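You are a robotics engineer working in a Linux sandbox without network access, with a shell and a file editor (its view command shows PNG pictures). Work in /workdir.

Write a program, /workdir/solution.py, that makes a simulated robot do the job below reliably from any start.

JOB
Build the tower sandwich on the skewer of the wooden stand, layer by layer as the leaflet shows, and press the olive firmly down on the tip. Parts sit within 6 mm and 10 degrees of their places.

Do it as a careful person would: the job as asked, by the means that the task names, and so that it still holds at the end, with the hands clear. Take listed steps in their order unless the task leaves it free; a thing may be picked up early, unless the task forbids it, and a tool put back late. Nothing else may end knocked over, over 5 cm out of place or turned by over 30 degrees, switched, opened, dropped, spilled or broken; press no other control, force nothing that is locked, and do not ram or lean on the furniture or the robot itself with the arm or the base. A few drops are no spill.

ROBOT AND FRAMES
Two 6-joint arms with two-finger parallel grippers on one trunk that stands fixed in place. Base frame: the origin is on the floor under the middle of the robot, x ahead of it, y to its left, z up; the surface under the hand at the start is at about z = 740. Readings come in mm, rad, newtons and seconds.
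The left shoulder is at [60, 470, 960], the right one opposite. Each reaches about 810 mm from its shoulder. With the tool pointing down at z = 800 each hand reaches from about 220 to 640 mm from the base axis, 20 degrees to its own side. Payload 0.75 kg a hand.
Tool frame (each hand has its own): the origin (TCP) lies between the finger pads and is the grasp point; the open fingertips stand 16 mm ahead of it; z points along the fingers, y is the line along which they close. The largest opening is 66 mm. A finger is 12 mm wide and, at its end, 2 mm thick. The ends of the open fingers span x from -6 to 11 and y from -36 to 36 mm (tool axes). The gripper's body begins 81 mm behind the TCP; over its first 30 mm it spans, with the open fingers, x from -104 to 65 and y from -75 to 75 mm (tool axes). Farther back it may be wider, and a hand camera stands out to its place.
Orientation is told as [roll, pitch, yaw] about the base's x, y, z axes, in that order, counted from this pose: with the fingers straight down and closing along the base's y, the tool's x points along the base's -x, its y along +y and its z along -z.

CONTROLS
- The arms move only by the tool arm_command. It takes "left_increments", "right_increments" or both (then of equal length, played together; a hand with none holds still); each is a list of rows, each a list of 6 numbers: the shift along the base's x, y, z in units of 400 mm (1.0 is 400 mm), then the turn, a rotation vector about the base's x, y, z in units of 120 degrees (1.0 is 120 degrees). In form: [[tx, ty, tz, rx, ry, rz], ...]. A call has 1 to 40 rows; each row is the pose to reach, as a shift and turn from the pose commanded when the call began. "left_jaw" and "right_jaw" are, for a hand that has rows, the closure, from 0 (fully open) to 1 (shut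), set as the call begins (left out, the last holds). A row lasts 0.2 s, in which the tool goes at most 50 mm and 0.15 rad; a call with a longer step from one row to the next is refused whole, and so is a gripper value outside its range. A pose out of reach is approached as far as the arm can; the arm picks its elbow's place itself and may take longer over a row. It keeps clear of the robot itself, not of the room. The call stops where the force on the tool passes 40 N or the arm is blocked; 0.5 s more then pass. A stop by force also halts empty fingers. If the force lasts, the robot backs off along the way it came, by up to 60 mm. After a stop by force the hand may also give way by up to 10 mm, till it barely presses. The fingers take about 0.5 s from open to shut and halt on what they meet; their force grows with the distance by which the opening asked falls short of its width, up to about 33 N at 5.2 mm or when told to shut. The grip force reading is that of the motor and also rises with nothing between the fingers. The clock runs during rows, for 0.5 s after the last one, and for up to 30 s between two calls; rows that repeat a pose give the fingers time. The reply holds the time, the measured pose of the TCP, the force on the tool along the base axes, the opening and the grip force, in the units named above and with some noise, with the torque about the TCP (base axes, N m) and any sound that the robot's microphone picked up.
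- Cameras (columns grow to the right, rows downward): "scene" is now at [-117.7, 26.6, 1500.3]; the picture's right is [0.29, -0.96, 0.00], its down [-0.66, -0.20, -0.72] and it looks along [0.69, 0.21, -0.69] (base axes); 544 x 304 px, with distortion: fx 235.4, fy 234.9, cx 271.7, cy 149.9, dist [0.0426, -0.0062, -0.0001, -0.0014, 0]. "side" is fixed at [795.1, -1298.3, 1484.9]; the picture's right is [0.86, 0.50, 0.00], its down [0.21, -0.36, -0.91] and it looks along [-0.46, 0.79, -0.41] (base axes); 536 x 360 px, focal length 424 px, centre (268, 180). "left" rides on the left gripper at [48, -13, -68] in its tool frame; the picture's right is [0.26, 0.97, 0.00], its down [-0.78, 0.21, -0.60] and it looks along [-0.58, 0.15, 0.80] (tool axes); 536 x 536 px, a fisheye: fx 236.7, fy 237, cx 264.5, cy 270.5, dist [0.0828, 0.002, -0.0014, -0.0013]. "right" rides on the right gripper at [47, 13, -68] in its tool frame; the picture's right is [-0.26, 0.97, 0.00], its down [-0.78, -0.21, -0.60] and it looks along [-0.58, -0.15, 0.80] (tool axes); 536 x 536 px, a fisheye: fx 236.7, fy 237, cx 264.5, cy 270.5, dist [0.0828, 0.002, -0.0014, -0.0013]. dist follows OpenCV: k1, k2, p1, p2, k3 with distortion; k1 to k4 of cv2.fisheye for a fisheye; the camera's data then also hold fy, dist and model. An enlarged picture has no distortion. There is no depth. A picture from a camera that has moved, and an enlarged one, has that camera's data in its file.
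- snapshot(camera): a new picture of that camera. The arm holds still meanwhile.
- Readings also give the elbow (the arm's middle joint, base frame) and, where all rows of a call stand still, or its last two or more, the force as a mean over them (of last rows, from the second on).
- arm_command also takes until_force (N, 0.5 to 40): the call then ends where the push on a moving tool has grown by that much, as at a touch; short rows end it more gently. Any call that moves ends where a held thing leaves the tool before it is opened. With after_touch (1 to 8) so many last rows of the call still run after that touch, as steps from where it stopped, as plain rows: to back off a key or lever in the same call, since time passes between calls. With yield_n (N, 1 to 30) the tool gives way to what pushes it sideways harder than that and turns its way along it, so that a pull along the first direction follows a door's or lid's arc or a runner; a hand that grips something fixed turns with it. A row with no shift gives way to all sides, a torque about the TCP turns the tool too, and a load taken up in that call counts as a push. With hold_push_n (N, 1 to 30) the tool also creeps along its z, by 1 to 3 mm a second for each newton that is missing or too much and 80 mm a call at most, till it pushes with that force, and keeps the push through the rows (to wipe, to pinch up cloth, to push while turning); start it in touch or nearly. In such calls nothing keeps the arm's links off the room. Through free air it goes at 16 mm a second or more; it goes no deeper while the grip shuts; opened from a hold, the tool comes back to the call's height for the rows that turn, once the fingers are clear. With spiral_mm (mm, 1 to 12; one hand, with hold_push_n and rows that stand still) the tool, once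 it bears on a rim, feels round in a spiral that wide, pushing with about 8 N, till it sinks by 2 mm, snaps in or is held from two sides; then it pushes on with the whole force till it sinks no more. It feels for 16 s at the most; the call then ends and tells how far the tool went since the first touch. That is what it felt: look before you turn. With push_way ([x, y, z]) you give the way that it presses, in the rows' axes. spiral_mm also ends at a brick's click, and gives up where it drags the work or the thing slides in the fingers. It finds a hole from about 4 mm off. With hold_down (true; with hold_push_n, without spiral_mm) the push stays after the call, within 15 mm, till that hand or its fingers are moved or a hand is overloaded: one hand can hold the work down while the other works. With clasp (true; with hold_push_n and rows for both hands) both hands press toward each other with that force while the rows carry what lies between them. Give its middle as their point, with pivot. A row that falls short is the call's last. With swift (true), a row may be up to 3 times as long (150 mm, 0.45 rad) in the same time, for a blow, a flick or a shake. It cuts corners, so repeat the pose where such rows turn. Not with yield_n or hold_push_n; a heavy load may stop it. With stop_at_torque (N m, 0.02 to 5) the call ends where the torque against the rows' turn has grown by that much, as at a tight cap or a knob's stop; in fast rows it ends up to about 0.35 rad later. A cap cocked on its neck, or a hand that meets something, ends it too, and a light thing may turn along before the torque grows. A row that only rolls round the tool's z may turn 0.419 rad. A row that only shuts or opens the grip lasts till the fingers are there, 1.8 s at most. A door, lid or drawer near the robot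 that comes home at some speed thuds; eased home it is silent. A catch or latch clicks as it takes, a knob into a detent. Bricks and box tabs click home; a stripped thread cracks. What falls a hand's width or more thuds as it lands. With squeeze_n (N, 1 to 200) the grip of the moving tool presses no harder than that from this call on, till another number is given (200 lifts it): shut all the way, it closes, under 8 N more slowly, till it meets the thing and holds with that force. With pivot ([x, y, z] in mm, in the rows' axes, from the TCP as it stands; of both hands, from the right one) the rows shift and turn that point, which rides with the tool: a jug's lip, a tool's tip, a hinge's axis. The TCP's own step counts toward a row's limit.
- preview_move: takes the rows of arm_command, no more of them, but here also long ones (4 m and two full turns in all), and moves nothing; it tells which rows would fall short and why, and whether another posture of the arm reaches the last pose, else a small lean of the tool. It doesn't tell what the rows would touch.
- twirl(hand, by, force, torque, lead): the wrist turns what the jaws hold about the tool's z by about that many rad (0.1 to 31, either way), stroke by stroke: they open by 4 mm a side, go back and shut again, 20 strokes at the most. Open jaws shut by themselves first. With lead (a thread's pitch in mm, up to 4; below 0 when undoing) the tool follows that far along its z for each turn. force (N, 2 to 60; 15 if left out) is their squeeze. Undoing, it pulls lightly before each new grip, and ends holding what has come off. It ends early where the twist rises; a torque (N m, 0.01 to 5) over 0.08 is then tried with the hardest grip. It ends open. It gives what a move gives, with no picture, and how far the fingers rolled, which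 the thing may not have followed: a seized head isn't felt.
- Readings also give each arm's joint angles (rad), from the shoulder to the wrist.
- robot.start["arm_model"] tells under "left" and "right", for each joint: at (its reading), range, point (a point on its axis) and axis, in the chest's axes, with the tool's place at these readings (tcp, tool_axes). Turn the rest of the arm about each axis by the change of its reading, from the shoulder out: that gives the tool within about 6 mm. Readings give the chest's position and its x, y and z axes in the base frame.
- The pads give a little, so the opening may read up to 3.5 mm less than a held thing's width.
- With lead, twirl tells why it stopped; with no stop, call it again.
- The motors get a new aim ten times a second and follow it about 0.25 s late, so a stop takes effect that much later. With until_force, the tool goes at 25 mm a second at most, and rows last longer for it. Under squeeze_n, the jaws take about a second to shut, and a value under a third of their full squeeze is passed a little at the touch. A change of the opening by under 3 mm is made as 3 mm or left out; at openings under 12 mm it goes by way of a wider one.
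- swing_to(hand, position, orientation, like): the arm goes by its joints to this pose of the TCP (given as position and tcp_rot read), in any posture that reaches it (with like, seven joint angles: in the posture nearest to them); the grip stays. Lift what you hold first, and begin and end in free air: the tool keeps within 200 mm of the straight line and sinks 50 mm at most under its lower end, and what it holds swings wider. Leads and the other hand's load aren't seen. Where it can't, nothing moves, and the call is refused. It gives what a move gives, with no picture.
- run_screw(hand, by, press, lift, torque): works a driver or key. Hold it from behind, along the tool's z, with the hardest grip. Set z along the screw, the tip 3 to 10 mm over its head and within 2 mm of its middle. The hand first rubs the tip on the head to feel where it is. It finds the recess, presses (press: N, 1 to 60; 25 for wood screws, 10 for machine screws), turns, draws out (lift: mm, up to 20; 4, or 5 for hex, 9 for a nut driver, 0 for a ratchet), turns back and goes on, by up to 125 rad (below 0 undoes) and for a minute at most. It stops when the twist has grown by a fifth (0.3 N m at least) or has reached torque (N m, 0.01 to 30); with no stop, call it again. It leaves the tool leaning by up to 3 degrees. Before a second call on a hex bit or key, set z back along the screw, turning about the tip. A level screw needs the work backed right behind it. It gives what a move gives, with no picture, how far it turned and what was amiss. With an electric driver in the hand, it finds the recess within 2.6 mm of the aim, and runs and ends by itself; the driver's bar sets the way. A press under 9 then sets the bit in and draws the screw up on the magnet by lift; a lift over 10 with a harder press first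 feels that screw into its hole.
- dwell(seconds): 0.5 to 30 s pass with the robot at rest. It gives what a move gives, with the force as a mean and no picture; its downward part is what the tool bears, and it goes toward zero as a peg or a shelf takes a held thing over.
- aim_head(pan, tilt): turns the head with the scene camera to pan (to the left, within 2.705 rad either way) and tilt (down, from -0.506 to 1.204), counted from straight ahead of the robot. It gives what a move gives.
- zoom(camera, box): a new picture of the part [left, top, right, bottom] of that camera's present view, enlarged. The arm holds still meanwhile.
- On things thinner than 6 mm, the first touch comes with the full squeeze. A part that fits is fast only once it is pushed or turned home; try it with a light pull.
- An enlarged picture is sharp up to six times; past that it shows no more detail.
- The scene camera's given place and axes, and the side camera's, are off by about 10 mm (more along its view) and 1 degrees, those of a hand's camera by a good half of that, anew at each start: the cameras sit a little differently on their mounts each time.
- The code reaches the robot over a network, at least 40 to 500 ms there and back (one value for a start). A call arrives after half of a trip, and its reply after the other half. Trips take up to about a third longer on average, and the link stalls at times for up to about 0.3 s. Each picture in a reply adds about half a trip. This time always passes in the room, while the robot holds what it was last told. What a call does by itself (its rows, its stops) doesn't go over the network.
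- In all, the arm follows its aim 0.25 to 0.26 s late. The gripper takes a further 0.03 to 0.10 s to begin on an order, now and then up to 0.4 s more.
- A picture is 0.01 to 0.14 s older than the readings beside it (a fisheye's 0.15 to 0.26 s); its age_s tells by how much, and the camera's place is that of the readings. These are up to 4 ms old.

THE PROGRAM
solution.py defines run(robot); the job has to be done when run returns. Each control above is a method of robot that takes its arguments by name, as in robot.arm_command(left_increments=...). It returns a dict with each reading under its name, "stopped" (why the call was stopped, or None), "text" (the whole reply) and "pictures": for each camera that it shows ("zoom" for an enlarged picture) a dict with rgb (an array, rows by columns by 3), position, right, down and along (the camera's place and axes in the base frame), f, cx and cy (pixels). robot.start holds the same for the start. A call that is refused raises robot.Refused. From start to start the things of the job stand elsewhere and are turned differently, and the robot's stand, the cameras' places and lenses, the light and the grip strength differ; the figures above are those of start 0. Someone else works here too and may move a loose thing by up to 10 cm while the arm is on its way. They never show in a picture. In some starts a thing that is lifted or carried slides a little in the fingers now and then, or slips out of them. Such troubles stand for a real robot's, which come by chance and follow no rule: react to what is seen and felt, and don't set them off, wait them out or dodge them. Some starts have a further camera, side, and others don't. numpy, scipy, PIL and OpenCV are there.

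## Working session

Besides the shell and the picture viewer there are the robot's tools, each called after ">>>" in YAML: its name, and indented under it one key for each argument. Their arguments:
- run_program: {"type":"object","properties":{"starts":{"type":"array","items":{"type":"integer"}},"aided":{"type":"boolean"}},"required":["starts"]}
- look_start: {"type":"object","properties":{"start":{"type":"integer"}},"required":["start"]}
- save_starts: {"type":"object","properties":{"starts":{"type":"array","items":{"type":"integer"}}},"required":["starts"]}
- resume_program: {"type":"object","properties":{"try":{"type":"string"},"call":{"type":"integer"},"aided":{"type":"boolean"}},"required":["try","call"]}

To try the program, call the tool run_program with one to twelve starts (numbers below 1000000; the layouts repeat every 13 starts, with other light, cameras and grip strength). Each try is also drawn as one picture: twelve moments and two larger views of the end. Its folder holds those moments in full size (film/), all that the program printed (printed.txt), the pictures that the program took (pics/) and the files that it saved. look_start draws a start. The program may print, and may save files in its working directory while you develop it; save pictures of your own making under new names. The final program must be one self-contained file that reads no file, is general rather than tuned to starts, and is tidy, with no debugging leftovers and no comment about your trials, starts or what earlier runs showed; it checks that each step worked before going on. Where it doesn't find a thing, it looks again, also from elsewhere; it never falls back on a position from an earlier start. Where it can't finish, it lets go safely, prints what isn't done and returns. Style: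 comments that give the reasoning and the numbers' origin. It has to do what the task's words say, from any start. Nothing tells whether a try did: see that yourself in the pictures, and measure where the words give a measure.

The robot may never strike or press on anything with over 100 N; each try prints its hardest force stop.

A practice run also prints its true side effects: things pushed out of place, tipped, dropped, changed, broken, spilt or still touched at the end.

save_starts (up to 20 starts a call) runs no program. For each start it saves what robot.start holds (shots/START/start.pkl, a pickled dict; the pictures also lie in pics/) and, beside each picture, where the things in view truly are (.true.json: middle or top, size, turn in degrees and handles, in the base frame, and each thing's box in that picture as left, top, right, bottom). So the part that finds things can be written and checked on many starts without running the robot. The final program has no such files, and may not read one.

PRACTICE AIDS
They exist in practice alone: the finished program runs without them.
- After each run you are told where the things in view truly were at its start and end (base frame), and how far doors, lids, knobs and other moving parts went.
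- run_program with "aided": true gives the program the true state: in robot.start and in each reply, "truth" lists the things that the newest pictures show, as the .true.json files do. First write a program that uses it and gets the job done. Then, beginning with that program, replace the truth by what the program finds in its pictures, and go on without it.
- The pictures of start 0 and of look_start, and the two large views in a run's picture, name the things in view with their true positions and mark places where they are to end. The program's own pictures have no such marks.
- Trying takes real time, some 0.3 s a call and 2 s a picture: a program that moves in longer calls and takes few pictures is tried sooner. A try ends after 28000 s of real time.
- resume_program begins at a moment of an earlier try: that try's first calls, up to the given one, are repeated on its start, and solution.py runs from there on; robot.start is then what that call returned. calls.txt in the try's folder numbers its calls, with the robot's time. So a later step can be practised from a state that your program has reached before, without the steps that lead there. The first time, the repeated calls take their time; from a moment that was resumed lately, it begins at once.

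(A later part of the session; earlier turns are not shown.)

View /workdir/dev/out/m.png

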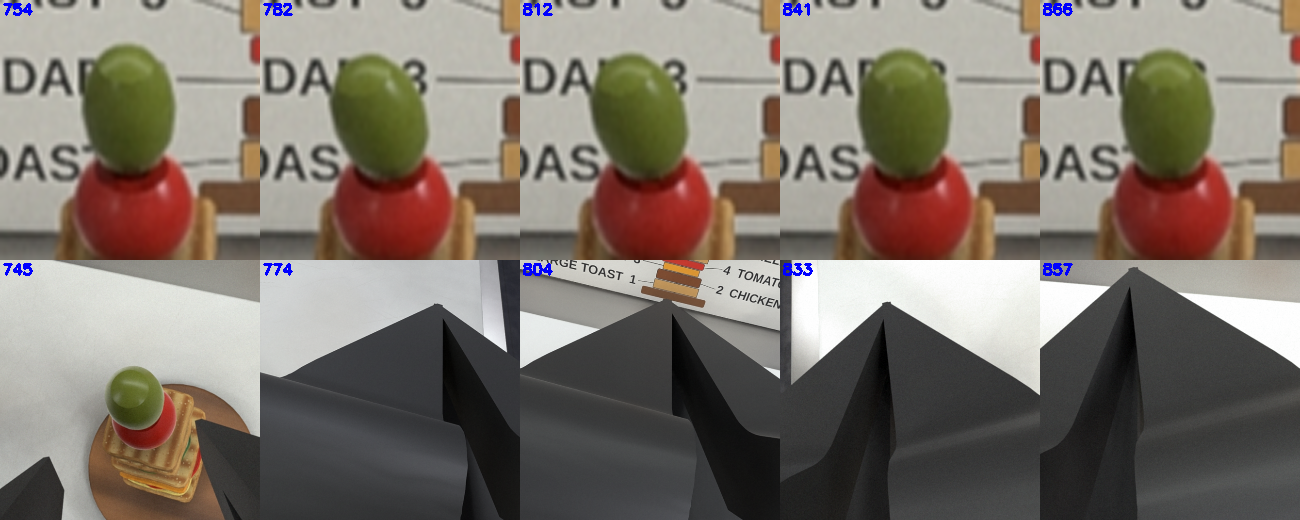

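```bash
cd /workdir; wc -l dev/parts/*; ls runs | tail -20
```

```text
    48 dev/parts/p0_head.py
   130 dev/parts/p1_geom.py
   159 dev/parts/p2_picture.py
   329 dev/parts/p3_shapes.py
   326 dev/parts/p4_arm.py
   136 dev/parts/p5_calib.py
   189 dev/parts/p6_table.py
    90 dev/parts/p7_grips.py
   148 dev/parts/p8_scene.py
   115 dev/parts/p9_plan.py
   401 dev/parts/pa_job.py
  2071 total
026_start304
026_start305
026_start306
026_start307
027_start308
027_start309
027_start310
027_start311
027_start312
027_start313
027_start315
028_start315
029_start315
030_start316
030_start317
030_start318
030_start319
030_start320
030_start321
030_start328
```

```bash
cd /workdir; cat dev/parts/pa_job.py
```

```text
# ---------------------------------------------------------------- the job

SQUEEZE = 5  # N; soft food keeps a dent from about 7 N on
ATTEMPTS = 12  # for each layer
# At this lean the fingers' lower edge, which slants by 23 degrees, lies level. PAD is the point on
# it, 12 mm from the tip, with which the olive is pressed: shut, the fingers are 14 mm wide there.
PRESSING_LEAN, PAD = -1.17, np.array([-6.9, 0, 4.6])


class Job:
    def __init__(self, robot):
        self.link = Link(robot)
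        self.arms = [Arm(self.link, "left"), Arm(self.link, "right")]
        self.scene_error = np.zeros(6)
        self.table = Table()
        self.sought = Counter()  # the pieces that the hand cameras have last sought in vain
        self.moves = Counter()  # how often each kind has been moved before its turn
        self.pressed = False
        self.draw = np.random.default_rng(0).uniform

    # Looking

    def parking(self, arm):
        """Before its own shoulder and high up, a hand hides nothing of the table."""
        return pose(leaning(0, 0.3), (300, arm.sign * 520, 1120))

    def park(self, arm, boxes):
        if np.linalg.norm(gap(arm.tool, self.parking(arm))[:3]) > 40:
            arm.travel(self.parking(arm), boxes, rest=0)

    def clear_view(self):
        """Lift the hands over the height of skewer and leaflet, wherever those are, and park."""
        for arm in self.arms:
            way_up = arm.line(arm.tool, shifted(arm.tool, UP * max(1090 - arm.tool[2, 3], 0)), 15)
            arm.follow(way_up[arm.slack(way_up) > 0.05], rest=0)  # as far as it reaches
        for arm in self.arms:
            arm.travel(self.parking(arm), [Box(500, 100, 0, 400, 700, 0, TIP_Z + 20)], rest=0)
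        eye = np.array(self.link.robot.start["pictures"]["scene"]["position"])
        ahead = np.array([470, np.mean(WORK_Y), BOARD_Z]) - eye
        self.link.command("aim_head", pan=0.0, tilt=float(np.arctan2(-ahead[2], ahead[0])))
        self.link.command("dwell", seconds=0.5)

    def overview(self):
        """The table, stitched from six enlarged parts of the scene camera's view."""
        wide = self.link.picture("scene")
        tiles = []
        xs, ys = np.array([WORK_X[0], 480, WORK_X[1]]), np.linspace(*WORK_Y, 4)
        for i in range(2):
            for j in range(3):
                corners = wide.project([(x, y, BOARD_Z) for x in xs[i:i + 2] for y in ys[j:j + 2]])
                low = np.maximum(corners.min(axis=0) - 3, 0)
                high = np.minimum(corners.max(axis=0) + 3, wide.size)
                tiles.append(self.link.picture("scene", np.r_[low, high]))
        mosaic = stitch(wide, tiles)
        mosaic.frame = nudged(mosaic.given, self.scene_error)
        stamp(mosaic)  # DEV
        return mosaic

    def survey(self):
        for arm in self.arms:
            self.park(arm, self.table.boxes())
        snap(self)  # DEV
        self.table.read(self.overview(), [arm.held.kind for arm in self.holders()])

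    def search(self):
        """Seek the missing pieces with the hand cameras: round the stand, then all over the table."""
        table = self.table
        everywhere = np.mgrid[260:800:90, -450:700:90, BOARD_Z:BOARD_Z + 1].reshape(3, -1).T
        for marks, count in ((ring(120, count=10)[0] + [*table.stand, BOARD_Z], 3), (everywhere, 6)):
            for arm in self.arms:
                for tool in viewpoints(arm, marks, table.wide_berth(), count, self.draw):
                    if table.missing():
                        arm.travel(tool, table.wide_berth(), margin=40, opening=WIDEST)
                        picture = arm.look()
                        table.add_pieces(picture, 110, table.not_wood(picture))
                self.park(arm, table.wide_berth())
        self.sought = table.missing()

    def prepare(self):
        """Find the things, and calibrate arms and cameras on the pieces' holes."""
        self.clear_view()
        mosaic, table = self.overview(), Table()
        table.read(mosaic)
        self.table = table
        marked = [p for p in table.pieces if p.blob.hole is not None and p.tilt < 0.7]
        if len(marked) < 6:
            raise Trouble("too few of the pieces are to be seen")
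        views = [[], []]
        for close in (False, True):
            marks, boxes = np.array([top_of(piece) for piece in marked]), table.wide_berth()
            for arm, pictures in zip(self.arms, views):
                for tool in viewpoints(arm, marks, boxes, 12, self.draw, close):
                    arm.travel(tool, boxes, margin=30 if close else 50)
                    pictures.append(only_holes(arm.look()))
                self.park(arm, boxes)
            self.scene_error, agreeing = calibrate(self.arms, views, mosaic, marked)
            if min(agreeing) < 25:  # each gives two figures, and an arm has 21 unknowns
                raise Trouble("the cameras don't agree on where the pieces are")
            table = Table()
            table.read(self.overview())
            self.table = table
            note("agreeing", *agreeing)  # DEV
        note("board", np.array(table.board), np.array(table.leaflet[:1]))  # DEV
        for a in self.arms: note(np.round(np.where(Arm.SPREAD < 0.5, 1000, 1) * a.errors, 1))  # DEV

    def choose(self):
        """How to take which piece next."""
        table, kind = self.table, RECIPE[self.table.built]

        def move(piece):
            self.moves[piece.kind] += 1
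            return Planner(self.arms, table, piece.kind).relay([piece])

        def first_of(pieces):  # no kind is moved about more than three times
            grips = (move(piece) for piece in pieces if self.moves[piece.kind] < 3)
            return next((grip for grip in grips if grip.relay), NO_GRIP)

        grip = first_of(hemmed_in(self.arms, table))
        pieces = [piece for piece in table.pieces if piece.kind is kind]
        if grip is NO_GRIP:
            planner = Planner(self.arms, table, kind)
            grip = planner.relay(pieces, planner.direct(pieces))
        if grip.cost >= NO_GRIP.cost and pieces:  # its neighbours may be in the hand's way
            apart = {piece: np.linalg.norm(piece.middle - pieces[0].middle) for piece in table.pieces}
            grip = first_of(piece for piece in sorted(apart, key=apart.get) if 0 < apart[piece] < 100)
        if grip.cost >= NO_GRIP.cost:  # they may have been seen badly, so they are sought anew
            table.pieces = [piece for piece in table.pieces if piece not in pieces]
            raise Trouble(f"no {kind.name} lies where it can be gripped")
        note("LAYER", table.built + 1, str(grip.piece), "tilt %.2f" % grip.piece.tilt, grip.arm.side, "lean", grip.lean, "cost %.1f" % grip.cost, "heading %.0f" % np.degrees(heading_of(grip.frame)), "RELAY" * grip.relay)  # DEV
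        return grip

    # Picking up and setting down

    def locate(self, arm, piece):
        """The piece as the hand camera sees it. The overview's slanting look helps with the tilt."""
        for _ in range(3):
            picture = arm.look(piece.middle, piece.kind.width * 0.7 + 14)
            outlines = [outline_of(picture, piece, 12)]
            frame, misfit = explain(piece.kind, outlines, self.table.supports())
            note("  locate", frame[:3, 3] - piece.middle, frame[:3, 2], "%.2f" % misfit)  # DEV
            if np.linalg.norm(frame[:3, 3] - piece.middle) < 6:
                break
            piece = Piece(piece.kind, frame)  # so far off, its outline may have been cut short
        if piece.blob:
            outlines.append(Outline(piece.blob, piece.middle))
            outlines[1].noise *= 2
            frame, misfit = explain(piece.kind, outlines, self.table.supports())
            note("    both", frame[:3, 3] - piece.middle, frame[:3, 2], "%.2f" % misfit)  # DEV
        if misfit > 1.8:
            raise Trouble(f"the {piece.kind.name} doesn't lie as it seemed to")
        if piece.kind is OLIVE and abs(frame[2, 2]) < 0.5:  # on its side: the end with no hole is its top
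            if (frame[:3, 2] @ outlines[0].axes[:, 2] < 0) != (outlines[0].hole is None):
                frame = frame @ pose(turn(0, np.pi))
        return Piece(piece.kind, frame, piece.blob)

    def take(self, grip):
        """Grip a piece and lift it."""
        arm, piece, kind, table = grip.arm, grip.piece, grip.piece.kind, self.table
        hand = hand_on(kind, grip.lean)
        for _ in range(3):
            arm.travel(raised(grip.frame @ hand, HOVER), table.boxes(), opening=opening_for(kind))
            table.pieces.remove(piece)  # if it isn't found here, it has to be sought anew
            piece = self.locate(arm, piece)
            table.pieces.append(piece)
            grips = grips_on(arm, piece, grip.lean, table, grip.relay)
            if not grips:
                raise Trouble(f"the {kind.name} can't be gripped as planned")
            grip = min(grips, key=lambda other: other.cost + 20 * np.linalg.norm(
                gap(arm.tool, other.frame @ hand)[3:]))
            step = gap(arm.tool, raised(grip.frame @ hand, HOVER))
            if np.linalg.norm(step[:2]) < 10 and np.linalg.norm(step[3:]) < 0.25:
                break
        arm.glide(raised(grip.frame @ hand, piece.surface[:, 2].max() - piece.middle[2] + 10), rest=1)
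        try:
            arm.settle(grip.frame @ hand, level=1.5, stride=6)
            note("  at grip", gap(grip.frame @ hand, arm.tool) * [1, 1, 1, 57.3, 57.3, 57.3])  # DEV
            arm.follow([], rest=5, opening=0, squeeze_n=SQUEEZE)
            frame = np.linalg.inv(arm.tool) @ grip.frame
            frame[1, 3] = 0  # the jaws have centred it, and turned it square to themselves
            frame[:3, :3] = from_rotvec(np.cross(frame[:3, 1], [0, 1, 0])) @ frame[:3, :3]
            arm.held = Piece(kind, frame)
            self.check_grip(arm, grip.relay)
        except Trouble:
            self.leave(arm, kind)
            raise
        table.pieces.remove(piece)
        arm.glide(raised(arm.tool, HOVER), rest=0)
        self.check_grip(arm, grip.relay)

    def check_grip(self, arm, relay=False):
        """Soft food gives by an eighth in the grip, and the pads by a little more."""
        kind, width = arm.held.kind, arm.reading("width")
        sizes = [kind.width] + [kind.height] * (relay and is_stout(kind))
        if not 0.75 * min(sizes) - 2 < width < max(sizes) + 4:
            raise Trouble(f"the {kind.name} isn't in the fingers as it should be")

    def measure_held(self, arm, swing=False):
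        """Find the held piece's hole, as it may have slid; returns by how much it has."""
        self.check_grip(arm)
        held, tool = arm.held, arm.tool
        picture = arm.look((tool @ held.frame)[:3, 3], 20)
        picture.frame = np.linalg.inv(tool) @ picture.frame
        squash = min((arm.reading("width") + 1) / held.kind.width, 1)
        if held.kind is OLIVE:
            found, clarity = sight_outline(picture, held, squash, 8)
        else:
            found, clarity = sight_hole(picture, held, squash, 11)
        swung, sure = sight_swing(picture, found, squash) if swing and held.kind is not OLIVE else (found, 0)
        note("  held", (np.linalg.inv(held.frame) @ found.frame)[:2, 3], "%.2f" % clarity, "swing %.1f %.2f" % (np.degrees(to_rotvec((np.linalg.inv(held.frame) @ swung.frame)[:3, :3])[1]), sure), "width", arm.reading("width"), arm.reading("gripper_force"))  # DEV
        if clarity < 0.38:
            raise Trouble(f"the {held.kind.name} sits awry in the fingers")
        arm.held = swung if sure > 0.56 else found
        return np.linalg.norm(found.middle - held.middle)

    def leave(self, arm, kind):
        """Open the fingers round a piece that lies on the table, and lift them off it."""
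        arm.held = None
        arm.follow([], rest=2, opening=opening_for(kind))
        arm.glide(raised(arm.tool, HOVER), rest=0)

    def set_down(self, arm):
        """Lay the held piece level on a free spot of the board."""
        kind, table = arm.held.kind, self.table
        hand = np.linalg.inv(arm.held.frame)
        # A little higher, if the fingertips would touch the board first.
        hand = shifted(hand, UP * max(0.5, 2.5 - kind.height / 2 - place(hand, FINGERTIP)[:, 2].min()))
        frame = Planner(self.arms, table, kind).staging(arm, hand)[1]
        if frame is None:
            raise Trouble(f"there is no room to set the {kind.name} down")
        note("  set down at", frame[:3, 3], "%.0f" % np.degrees(heading_of(frame)))  # DEV
        arm.travel(raised(frame @ hand, HOVER), table.boxes(), rest=1)
        try:
            arm.glide(raised(frame @ hand, 10), rest=1)
            arm.settle(frame @ hand, level=3, stride=4)
        finally:  # if it has slid, it meets the board sooner
            table.pieces.append(Piece(kind, frame))
            self.leave(arm, kind)

    # Threading

    def aim(self, arm):
        """Bring the held piece's hole over the tip. Returns the tool's pose as a function of the
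        height of the piece's middle."""
        kind, table = arm.held.kind, self.table
        cost, heading = Planner(self.arms, table, kind).threading(arm, np.linalg.inv(arm.held.frame))
        if cost == np.inf:
            raise Trouble(f"the {kind.name} sits awry in the fingers")
        skewer, over = table.stand, TIP_Z + kind.height / 2

        def tool_at(level):
            return upright(*skewer, level, heading) @ np.linalg.inv(arm.held.frame)

        arm.travel(shifted(tool_at(over + 22), sighting_shift(arm, heading)), table.boxes())
        skewer, clarity = sight_tip(arm.look(np.r_[skewer, TIP_Z - 8], 25), skewer, 4.5)
        note("  tip", skewer - table.stand, "%.2f" % clarity, "heading %.0f cost %.1f" % (np.degrees(heading), cost))  # DEV
        if clarity < 0.27:  # what chance edges reach
            raise Trouble("the skewer's tip isn't where it should be")
        # The overview has the tip to 2 mm, so a faint sighting only counts in part.
        skewer = table.stand + (skewer - table.stand) * min((clarity - 0.2) / 0.25, 1)
        arm.glide(tool_at(over + 20), rest=1)
        for _ in range(3):
            slid = self.measure_held(arm)
            arm.settle(tool_at(over + 6), height=4, stride=6)
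            if slid < 1.5:
                return tool_at
        raise Trouble(f"the {kind.name} keeps sliding in the fingers")

    def thread(self, arm):
        """Take the held piece down the skewer and leave it on the layer below."""
        kind = arm.held.kind
        tool_at = self.aim(arm)
        end = Planner(self.arms, self.table, kind).release_level(np.linalg.inv(arm.held.frame))
        level = TIP_Z - 10 + kind.height / 2
        try:
            arm.glide(tool_at(level), stride=4)
            note("  through", gap(tool_at(level), arm.tool)[:3])  # DEV
            # Had it met the tip beside the hole, it would have been pushed aside in the fingers.
            if self.measure_held(arm) > 3:
                raise Trouble(f"the {kind.name} has missed the tip")
        except Trouble:
            arm.glide(shifted(arm.tool, 45 * UP), stride=6)
            raise
        try:
            for level in np.linspace(level, end + 6, max(int((level - end + 54) / 60), 0) + 1)[1:]:
                arm.glide(tool_at(level), stride=10, rest=1)
            arm.settle(tool_at(end), level=2.5, height=2.5, stride=3, rest=2)
            note("  down", gap(tool_at(end), arm.tool)[:3], arm.reading("force"), arm.reading("width"))  # DEV
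        finally:  # wherever the way down ends, the piece slides on by itself
            arm.held = None
            arm.follow([], rest=2, opening=opening_for(kind))
            # Straight up at first: drawing back, the soft arm dips and would brush the layers.
            arm.glide(shifted(arm.tool, 12 * UP), stride=4, rest=1)
            arm.glide(arm.tool @ pose(position=-45 * UP), rest=1)
        arm.look(np.r_[self.table.stand, end], 40)  # DEV

    def press(self):
        """Press on the olive's flat top with the side of the shut fingers till it snaps home."""
        table = self.table
        axes = leaning(np.radians(np.arange(0, 360, 5)), PRESSING_LEAN)
        tools = pose(axes, np.r_[table.stand, UNDERSIDES[-1] + OLIVE.height] - axes @ PAD)
        paths = np.stack([raised(tools, height) for height in (35, 0, -8)], axis=1)
        costs = np.array([path_costs(arm, paths, [table.board] + table.tower()[:-1], table.loose(), 1)
                          for arm in self.arms])
        if costs.min() == np.inf:
            raise Trouble("no hand can reach the top of the olive")
        # Of the ways that cost alike, the one with the most room in the joints.
        costs -= 0.1 * np.array([arm.slack(arm.angles_for(tools)) for arm in self.arms])
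        side, way = np.unravel_index(costs.argmin(), costs.shape)
        arm, tool = self.arms[side], tools[way]
        note("PRESS", arm.side, way * 5, "%.2f" % costs.min())  # DEV
        arm.travel(raised(tool, 35), table.boxes(), opening=0, squeeze_n=SQUEEZE)
        arm.settle(raised(tool, 5), level=1.5, height=2.5, stride=6)
        self.link.sounds = ""
        # The arm gives by 1 mm for 2 N, so each step of 3 mm presses by 6 N more. It snaps at about
        # 12 N, where 17 are read, and sinks by 2 mm; a hand 9 mm lower has slid off.
        for _ in range(16):
            sunk = tool[2, 3] - arm.tool[2, 3]
            if arm.follow(arm.line(arm.tool, raised(tool, -sunk - 3), 15), rest=4):
                break
            note("  press", gap(tool, arm.tool)[:3], arm.reading("mean force"))  # DEV
            if "snap" in self.link.sounds or arm.reading("mean force")[2] > 30 or sunk > 9:
                break
        self.pressed = "snap" in self.link.sounds
        arm.follow(arm.line(arm.tool, raised(arm.tool, 60), 8))
        arm.look(np.r_[table.stand, TIP_Z], 40)  # DEV
        if not self.pressed:
            raise Trouble("the olive hasn't snapped home")

    # The whole job

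    def holders(self):
        """The arms that still hold a piece. Where it has slipped out, the fingers have shut."""
        for arm in self.arms:
            if arm.reading("width") < 5:
                arm.held = None
        return [arm for arm in self.arms if arm.held]

    def advance(self):
        """Look at the table, and do what is then to be done next. Returns whether all is done."""
        table = self.table
        self.survey()
        if self.holders():  # after a mishap, it is laid down and taken afresh
            self.set_down(self.holders()[0])
        elif table.built == len(RECIPE):
            if self.pressed:
                return True
            self.press()
        else:
            kind = RECIPE[table.built]
            if table.missing() - self.sought or all(p.kind is not kind for p in table.pieces):
                self.search()
            grip = self.choose()
            self.take(grip)
            if grip.relay:
                self.set_down(grip.arm)
            else:
                self.measure_held(grip.arm, swing=True)
                self.thread(grip.arm)
                for arm in self.arms:
                    arm.mishaps = []
        return False

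    def build(self):
        """Work till all is done, or till one layer has used up its attempts."""
        attempts, prepared = Counter(), False
        while attempts[self.table.built] < ATTEMPTS:
            attempts[self.table.built] += 1
            try:
                if not prepared:
                    self.prepare()
                    prepared = True
                if self.advance():
                    return True
            except (Trouble, ValueError) as trouble:  # the latter where a picture makes no sense
                trace()  # DEV
                print(f"Layer {min(self.table.built + 1, len(RECIPE))}: {trouble}.")
                for arm in self.arms:
                    arm.mishaps.append(arm.tool)
        return False

    def give_up(self):
        """Lay down what is held, and take the hands away."""
        try:
            for arm in self.holders():
                self.set_down(arm)
            for arm in self.arms if self.table.board else []:
                self.park(arm, self.table.boxes())
        except Trouble as trouble:
            print(f"The hands aren't clear: {trouble}.")


def run(robot):
    job = Job(robot)
    if job.build():
        print("All layers are on the skewer, and the olive has snapped home.")
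        return
    job.give_up()
    left = [kind.name for kind in RECIPE[job.table.built:]]
    print("Not done:", ", ".join(left + ["pressing the olive down"]) + ".")
```

```bash
cd /workdir; cat dev/parts/p0_head.py dev/parts/p4_arm.py
```

```text
"""Build the tower sandwich on the skewer. Lengths are in mm, angles in rad."""

from collections import Counter, namedtuple
from copy import copy
from functools import cache, cached_property, partial

import cv2
import numpy as np
from scipy import ndimage
from scipy.optimize import least_squares, linear_sum_assignment
from scipy.spatial.transform import Rotation

TABLE_Z = 740.0  # given with the job
BOARD_Z = TABLE_Z + 12  # the cutting board is 12 mm thick
WORK_X, WORK_Y = (180, 880), (-540, 760)  # the part of the table that the hands can reach

# Sizes and colours of the things, measured in the cameras' pictures. A thing is a square with
# rounded corners (round where corner = width / 2) whose upper and lower edges are rounded off
# by `bevel` = (across, along its hole). Colour is hue in degrees, saturation, and brightness
# relative to the board.
Kind = namedtuple("Kind", "name width height corner bevel colour")
LARGE_TOAST = Kind("large toast", 54.3, 12, 6.5, (1.2, 1), (33.5, 0.57, 0.83))
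MEDIUM_TOAST = Kind("medium toast", 44.6, 12, 5.5, (1.2, 1), (33.5, 0.57, 0.83))
SMALL_TOAST = Kind("small toast", 33.8, 12, 4, (1.2, 1), (33.5, 0.57, 0.83))
PATTY = Kind("chicken patty", 53.5, 13, 26.75, (6, 2.5), (25, 0.64, 0.66))
CHEDDAR = Kind("cheddar", 44, 9, 3, (0.7, 0.5), (34.5, 0.76, 1.08))
TOMATO = Kind("tomato", 49.5, 9, 24.75, (1, 1), (8.5, 0.74, 0.96))
OMELETTE = Kind("omelette", 48.5, 11, 8, (2, 2), (49, 0.52, 1.06))
SAUSAGE = Kind("sausage", 41.6, 10, 20.8, (1, 1), (10, 0.37, 1.0))
CUCUMBER = Kind("cucumber", 36.6, 9, 18.3, (1, 0.7), (82, 0.25, 1.0))
FRANKFURTER = Kind("frankfurter", 24, 16, 12, (1, 1), (14.5, 0.61, 0.66))
CHERRY = Kind("cherry tomato", 26, 22, 13, (5, 11), (4, 0.8, 0.75))
OLIVE = Kind("olive", 19.3, 27, 9.65, (3.7, 13.5), (67, 0.59, 0.51))
PLATE = Kind("stand", 150, 16, 75, (3, 2), (26.5, 0.53, 0.62))  # the stand's wooden disc
PLATE_TOP = BOARD_Z + 20
TIP_Z = BOARD_Z + 245

# The leaflet's layers, from the bottom up.
RECIPE = [LARGE_TOAST, PATTY, CHEDDAR, TOMATO, LARGE_TOAST, OMELETTE, SAUSAGE, TOMATO,
          MEDIUM_TOAST, CHEDDAR, SAUSAGE, CUCUMBER, MEDIUM_TOAST, CUCUMBER, SMALL_TOAST,
          FRANKFURTER, SMALL_TOAST, CHERRY, OLIVE]
# The height of each layer's underside. The olive's blind hole takes the tip's last 12.5 mm.
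UNDERSIDES = np.cumsum([PLATE_TOP] + [kind.height for kind in RECIPE[:-1]], dtype=float)
UNDERSIDES[-1] = TIP_Z - 12.5


class Trouble(Exception):
    """A step that did not work."""


# ---------------------------------------------------------------- moving

WIDEST = 66  # the fingers' largest opening

# An obstacle: an upright prism from the floor to `top`, with rounded corners.
Box = namedtuple("Box", "x y yaw half_x half_y corner top")


def post(x, y, radius, top):
    return Box(x, y, 0, radius, radius, radius, top)


# What the arms refuse to enter of the robot's own body: its base plate and two pillars.
BODY = [Box(0, 0, 0, 200, 900, 0, 828), post(60, 470, 115, 1000), post(60, -470, 115, 1000)]


def box_around(piece):
    kind, top = piece.kind, piece.surface[:, 2].max()
    if piece.tilt > 0.15:
        reach = np.linalg.norm((piece.surface - piece.middle)[:, :2], axis=1).max()
        return post(*piece.middle[:2], reach, top)
    yaw = np.arctan2(piece.frame[1, 0], piece.frame[0, 0])
    return Box(*piece.middle[:2], yaw, kind.width / 2, kind.width / 2, kind.corner, top)


def sideways(boxes, points):
    """Level distance of each point from each box (last axis); negative inside."""
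    x, y, yaw, half_x, half_y, corner, _ = np.array(boxes).T
    dx, dy = points[..., 0, None] - x, points[..., 1, None] - y
    a = np.abs(dx * np.cos(yaw) + dy * np.sin(yaw)) - half_x + corner
    b = np.abs(dy * np.cos(yaw) - dx * np.sin(yaw)) - half_y + corner
    return np.hypot(np.maximum(a, 0), np.maximum(b, 0)) + np.minimum(np.maximum(a, b), 0) - corner


def clearance(boxes, centres, radii, table=True):
    """Least gap between a set of balls (or each of a stack of sets) and the boxes or table."""
    side, above = sideways(boxes, centres), centres[..., 2, None] - np.array(boxes)[:, 6]
    apart = np.where((side > 0) & (above > 0), np.hypot(side, above), np.maximum(side, above))
    floor = centres[..., 2] - TABLE_Z if table else np.inf
    return (np.minimum(apart.min(axis=-1), floor) - radii).min(axis=-1)


# The hand as the other hand's camera shows it, in the tool frame. A finger is a wedge; each
# section gives z, its span along x, and its span outward from the fingertip's inner face.
FINGER = [(14.7, -2.5, 8, 0, 2), (8, -5.5, 9.5, 0.7, 5.5), (0, -9, 11, 1.5, 9),
          (-12, -14, 13.5, 2.5, 15), (-30, -23, 18, 4, 24), (-50, -31, 28, 6, 29),
          (-68, -24, 20, 6, 29)]
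# Balls (x, y, z, radius) of the left hand: rail, hand camera, wrist, and the block on its back.
PALM = ([(-3, y, -88, 24) for y in range(-57, 58, 19)] + [(53, -13, -82, 13), (30, -8, -85, 10)]
        + [(-15, 0, -118, 30), (-15, 0, -155, 32), (0, 0, -195, 35)]
        + [(-55, 0, -122, 16)] + [(-90, y, -114, 23) for y in (-12, 0, 12)])


@cache
def hand_balls(sign, opening):
    """Balls (x, y, z, radius in the tool frame) that fill the hand; sign is +1 for the left."""
    balls = [(x, sign * y, z, radius) for x, y, z, radius in PALM]
    for z, back, front, inner, outer in FINGER:
        radius = (outer - inner) / 2
        balls += [(x, side * (opening / 2 + inner + radius), z, radius)
                  for x in (back + radius, front - radius) for side in (-1, 1)]
    return np.array(balls, float)


class Link:
    """The robot, its latest readings, and the sounds that it has heard."""

    def __init__(self, robot):
        self.robot, self.readings, self.sounds = robot, robot.start, ""
        self.tints = {name: tint_of(data["rgb"]) for name, data in robot.start["pictures"].items()}

    def command(self, name, **arguments):
        try:
            self.readings = getattr(self.robot, name)(**arguments)
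        except self.robot.Refused as refusal:
            raise Trouble(f"the robot refused {name}: {refusal}") from refusal
        self.sounds += str(self.readings.get("heard", ""))
        return self.readings["stopped"]

    def picture(self, camera, box=None):
        if box is None:
            data = self.robot.snapshot(camera=camera)["pictures"][camera]
        else:
            data = self.robot.zoom(camera=camera, box=[int(v) for v in box])["pictures"]["zoom"]
        return Picture(data, self.tints[camera])


class Arm:
    """One arm. Poses handed in and out are true ones, as far as the calibration knows."""

    # The unknown errors and their likely sizes: six joints' zeros, sag of the four loaded
    # joints (rad per m of lever), the place and tilt of the arm's foot, the camera's place and aim.
    SPREAD = np.array([0.02, 0.02, 0.02, 0.05, 0.05, 0.05, 0.005, 0.006, 0.01, 0.01,
                       1, 1, 2, 0.005, 0.005, 5, 5, 5, 0.012, 0.012, 0.012])
    LONGEST_ROW = np.array([49, 0.145])  # the robot allows 50 mm and 0.15 rad
    STRIDE = np.array([36, 0.12])  # per row, on long moves
    # By so much, at the least, friction lets each joint stay behind its aim.
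    FRICTION = np.array([0.002, 0.016, 0.005, 0.002, 0.003, 0.002])

    def __init__(self, link, side):
        self.link, self.side, self.sign = link, side, 1 if side == "left" else -1
        start = link.robot.start
        self.chain = Chain(start["arm_model"][side], np.array(start["chest position"]))
        self.errors = np.zeros(len(self.SPREAD))
        self.lead = np.zeros(6)  # how far each joint's aim is ahead of it
        self.lens = Picture(start["pictures"][side], link.tints[side])
        self.mount = np.linalg.inv(self.read) @ self.lens.given
        self.held = None  # the piece in the fingers, with its pose in the tool frame
        self.mishaps = []  # the tool's poses in which a step of the present layer has failed

    def reading(self, name):
        return self.link.readings[f"{self.side}_{name}"]

    @property
    def read(self):
        rotation = Rotation.from_euler("xyz", self.reading("tcp_rot")).as_matrix()
        return pose(rotation @ TOOL_DOWN, self.reading("position"))

    @property
    def angles(self):
        """The joints' own readings are coarser than the tool's, so they only tell the posture."""
        coarse, fine = self.chain.from_readings(self.reading("joint angles")), self.chain.inverse(self.read)
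        return fine if np.abs(fine - coarse).max() < 0.05 else coarse

    @property
    def tool(self):
        return self.correction(self.angles, self.errors) @ self.read

    def joint_errors(self, angles, errors):
        return errors[:6] + np.r_[0, errors[6:10], 0] * self.chain.levers(angles)

    def foot_error(self, errors):
        shoulder = self.chain.shoulder
        return pose(from_rotvec([*errors[13:15], 0]), shoulder + errors[10:13]) @ pose(position=-shoulder)

    @staticmethod
    def mount_error(errors):
        return pose(from_rotvec(errors[18:21]), errors[15:18])

    def correction(self, angles, errors):
        """Takes a pose that is read at these angles to the true one."""
        true = self.foot_error(errors) @ self.chain.forward(angles + self.joint_errors(angles, errors))
        return true @ np.linalg.inv(self.chain.forward(angles))

    @property
    def camera(self):
        """The hand camera's true pose in the tool frame."""
        return self.mount @ self.mount_error(self.errors)

    def angles_for(self, tool):
        """The angles to be read when the tool is truly at this pose (or stack of poses)."""
        true = self.chain.inverse(np.linalg.inv(self.foot_error(self.errors)) @ tool)
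        return true - self.joint_errors(true - self.errors[:6], self.errors)

    def slack(self, angles):
        """How far the posture is from the joints' stops, a straight elbow and a straight wrist."""
        low = np.maximum(self.chain.low + 0.03, [-1.9, 0, 0.38, -2.8, 0.2, -2.9])
        high = np.minimum(self.chain.high - 0.05, [1.9, 2.3, 2.6, 2.8, 2.1, 2.9])
        return np.nan_to_num(np.minimum(angles - low, high - angles), nan=-1).min(axis=-1)

    def clearance(self, boxes, angles, opening=None, table=True):
        """Least gap of hand and forearm from the boxes at these angles (or stack). With no
        opening given, the hand is taken as it is, with what it holds."""
        balls = hand_balls(self.sign, round(opening or self.reading("width")))
        if self.held and not opening:
            balls = np.vstack([balls, [*self.held.middle, 0.6 * self.held.kind.width]])
        tool, joints, _ = self.chain.links(angles + self.joint_errors(angles, self.errors))
        share = np.linspace(0, 1, 9)[:, None]
        forearm = joints[..., 2, None, :] * (1 - share) + joints[..., 4, None, :] * share
        centres = np.concatenate([place(tool, balls[:, :3]), forearm], axis=-2)
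        centres = place(self.foot_error(self.errors), centres)
        return clearance(boxes, centres, np.r_[balls[:, 3], [45] * len(share)], table)

    def follow(self, path, rest=3, opening=None, **options):
        """Move through these angles, a row each, then rest so that the soft joints settle.

        The rows are reckoned from where the tool has got to, which cancels its sag. A joint that
        turns back has its aim carried across the friction at once. Returns why it stopped, if so.
        """
        path = np.array([self.angles, *path])
        start, aims = self.chain.forward(path[0] + self.lead), []
        for before, after in zip(path, path[1:]):
            self.lead = np.clip(self.lead + 10 * (after - before), -self.FRICTION, self.FRICTION)
            last = aims[-1] if aims else start
            step = gap(last, self.chain.forward(after + self.lead))
            parts = int(np.max(np.linalg.norm(step.reshape(2, 3), axis=1) / self.LONGEST_ROW)) + 1
            aims += [nudged(last, step * (part + 1) / parts) for part in range(parts)]
        aims += [aims[-1] if aims else start] * rest
        if opening is not None:
            options[f"{self.side}_jaw"] = float(np.clip(1 - opening / WIDEST, 0, 1))
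        while aims:
            steps = [gap(start, aim) for aim in aims[:40]]
            # A row's turn is told from the call's start, and must stay below half a circle.
            count = next((i for i, s in enumerate(steps) if np.linalg.norm(s[3:]) > 2.9), 40)
            rows = np.array(steps[:count]) / ([400] * 3 + [np.radians(120)] * 3)
            stopped = self.link.command("arm_command", **options,
                                        **{f"{self.side}_increments": rows.tolist()})
            if stopped:
                return stopped
            start, aims = aims[len(rows) - 1], aims[len(rows):]
        return None

    def line(self, start, end, stride):
        """Angles along a straight line between two poses."""
        step = gap(start, end)
        size = max(np.linalg.norm(step[:3]) / stride, np.linalg.norm(step[3:]) / self.STRIDE[1])
        shares = np.linspace(0, 1, int(size) + 2)[1:]
        return self.angles_for(np.array([nudged(start, step * share) for share in shares]))

    def glide(self, target, stride=15, **options):
        """Go straight to a near pose."""
        path = self.line(self.tool, target, stride)
        if self.slack(path).min() < min(self.slack(self.angles), 0) - 0.1:
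            raise Trouble(f"the {self.side} arm can't reach that far")
        self.arrive(target, self.follow(path, **options))

    def arrive(self, target, stopped):
        """Check a move. The soft joints end up to 15 mm off; more than 30 means it fell short."""
        if stopped:
            raise Trouble(f"the {self.side} arm {stopped}")
        if np.linalg.norm(gap(target, self.tool)[:3]) > 30:
            raise Trouble(f"the {self.side} arm fell short of its aim")

    def settle(self, target, level=1.0, height=1.5, **options):
        """Go straight to a near pose, and correct what the joints' friction leaves over."""
        for _ in range(4):
            self.glide(target, **options)
            off = gap(target, self.tool)
            if np.linalg.norm(off[:2]) < level and abs(off[2]) < height:
                return
        if np.linalg.norm(off[:2]) > level + 2 or abs(off[2]) > height + 4:
            raise Trouble(f"the {self.side} arm doesn't get to its aim")

    def sweep(self, start, end, fineness=1):
        """Angles along an even move of all joints, a row's stride apart."""
        shares = np.linspace(0, 1, 9)[:, None]
        tools = self.chain.forward(start + (end - start) * shares)
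        shift = np.linalg.norm(np.diff(tools[:, :3, 3], axis=0), axis=1).max()
        twist = np.linalg.norm(np.diff(tools[:, :3, :3], axis=0), axis=(1, 2)).max() / np.sqrt(2)
        rows = max(8 * shift / self.STRIDE[0], 8 * twist / self.STRIDE[1],
                   np.abs(end - start).max() / 0.15)
        return start + (end - start) * np.linspace(0, 1, int(rows * fineness) + 2)[1:, None]

    def route(self, goal, boxes, margin):
        """Corner postures of a short way to the goal that keeps a margin from the boxes."""
        start = self.angles
        ends = self.clearance(boxes, np.array([start, goal]))
        body = min(self.clearance(BODY, np.array([start, goal]), table=False).min() - 1, 5)

        def cost(a, b):
            """A leg's length, and a fine for each mm by which it comes too near."""
            angles = self.sweep(a, b, 2)
            tips, room = self.chain.forward(angles)[:, :3, 3], self.clearance(boxes, angles)
            if room.min() < min(*ends, 8) - 3 or self.clearance(BODY, angles, table=False).min() < body:
                return np.inf
            # The ends may be closer to things than the margin, which builds up from there.
            needed = np.min([np.linalg.norm(tips - self.chain.forward(end)[:3, 3], axis=1) * 0.25
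                             + there - 1 for end, there in zip((start, goal), ends)], axis=0)
            return length(a, b) + max(np.max(np.minimum(needed, margin) - room), 0)

        def length(a, b):  # the weights tell roughly how far each joint moves the hand
            return np.linalg.norm((b - a) * [3, 3, 2, 0.5, 1, 0.3])

        def detours(angles):
            tool = self.chain.forward(angles)
            inward = np.r_[unit((self.chain.shoulder - tool[:3, 3])[:2]), 0]
            asides = [back * inward for back in (0, 60, 140, 240)] + [
                side * np.cross(UP, inward) for side in (-140, -60, 60, 140)]
            found = self.chain.inverse(np.array([
                shifted(tool, up * UP + aside) for up in (0, 40, 90, 160, 240, 340) for aside in asides]))
            return [(angles, 0)] + [(via, cost(angles, via)) for via in found[1:][self.slack(found[1:]) > 0]]

        firsts, lasts, best, way = detours(start), detours(goal), np.inf, None
        pairs = [(first + last + length(a, b), a, b) for a, first in firsts for b, last in lasts]
        for least, a, b in sorted(pairs, key=lambda pair: pair[0]):
            if least >= best:
                break
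            total = least - length(a, b) + cost(a, b)
            if total < best:
                best, way = total, [start, a, b, goal]
        if way is None:
            raise Trouble(f"the {self.side} arm finds no free way")
        return way

    def travel(self, target, boxes, margin=20, **options):
        """Go to a far pose, round the boxes."""
        goal = self.angles_for(target)
        if self.slack(goal) < -0.02:
            raise Trouble(f"the {self.side} arm can't reach that pose")
        for _ in range(3):
            way, path = self.route(goal, boxes, margin), []
            for a, b in zip(way, way[1:]):
                if a is not b:  # a repeated pose keeps the trailing arm from cutting the corner
                    path += path[-1:] + list(self.sweep(a, b))
            stopped = self.follow(path, **options)
            if stopped or np.linalg.norm(gap(target, self.tool)[:3]) < 30:
                break
            # A call ends at a row that is out of reach: draw the hand in a little and go on.
            self.follow([self.angles + [0, 0.1, 0.15, 0, 0, 0]], rest=0)
        self.arrive(target, stopped)
        # The sag has changed on the way, so the shoulder may now be at either side of its friction.
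        # Its torque tells which: about -3 N m when it was last driven up, and 2 N m when down.
        _, joints, axes = self.chain.links(self.angles)
        torque = axes[1] @ np.cross(joints[4] - joints[1], self.reading("force")) / 1000
        self.lead[1] = self.FRICTION[1] * np.interp(torque, (-2, 1), (1, -1))

    def look(self, point=None, radius=0):
        """A picture from the hand; enlarged round a ball if one is given."""
        box = None
        if point is not None:
            self.lens.frame = self.tool @ self.camera
            middle = self.lens.project(point)[0]
            half = 250 * np.arctan2(radius, np.linalg.norm(point - self.lens.frame[:3, 3]))
            half = np.clip(half, 45, 200)  # a box of 90 px is the sharp limit of six times
            middle = np.clip(middle, half, self.lens.size - half)
            box = np.r_[middle - half, middle + half]
        picture = self.link.picture(self.side, box)
        picture.angles = self.angles
        self.relocate(picture)
        return picture

    def relocate(self, picture):
        picture.frame = (self.correction(picture.angles, self.errors) @ picture.given
                         @ self.mount_error(self.errors))
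```

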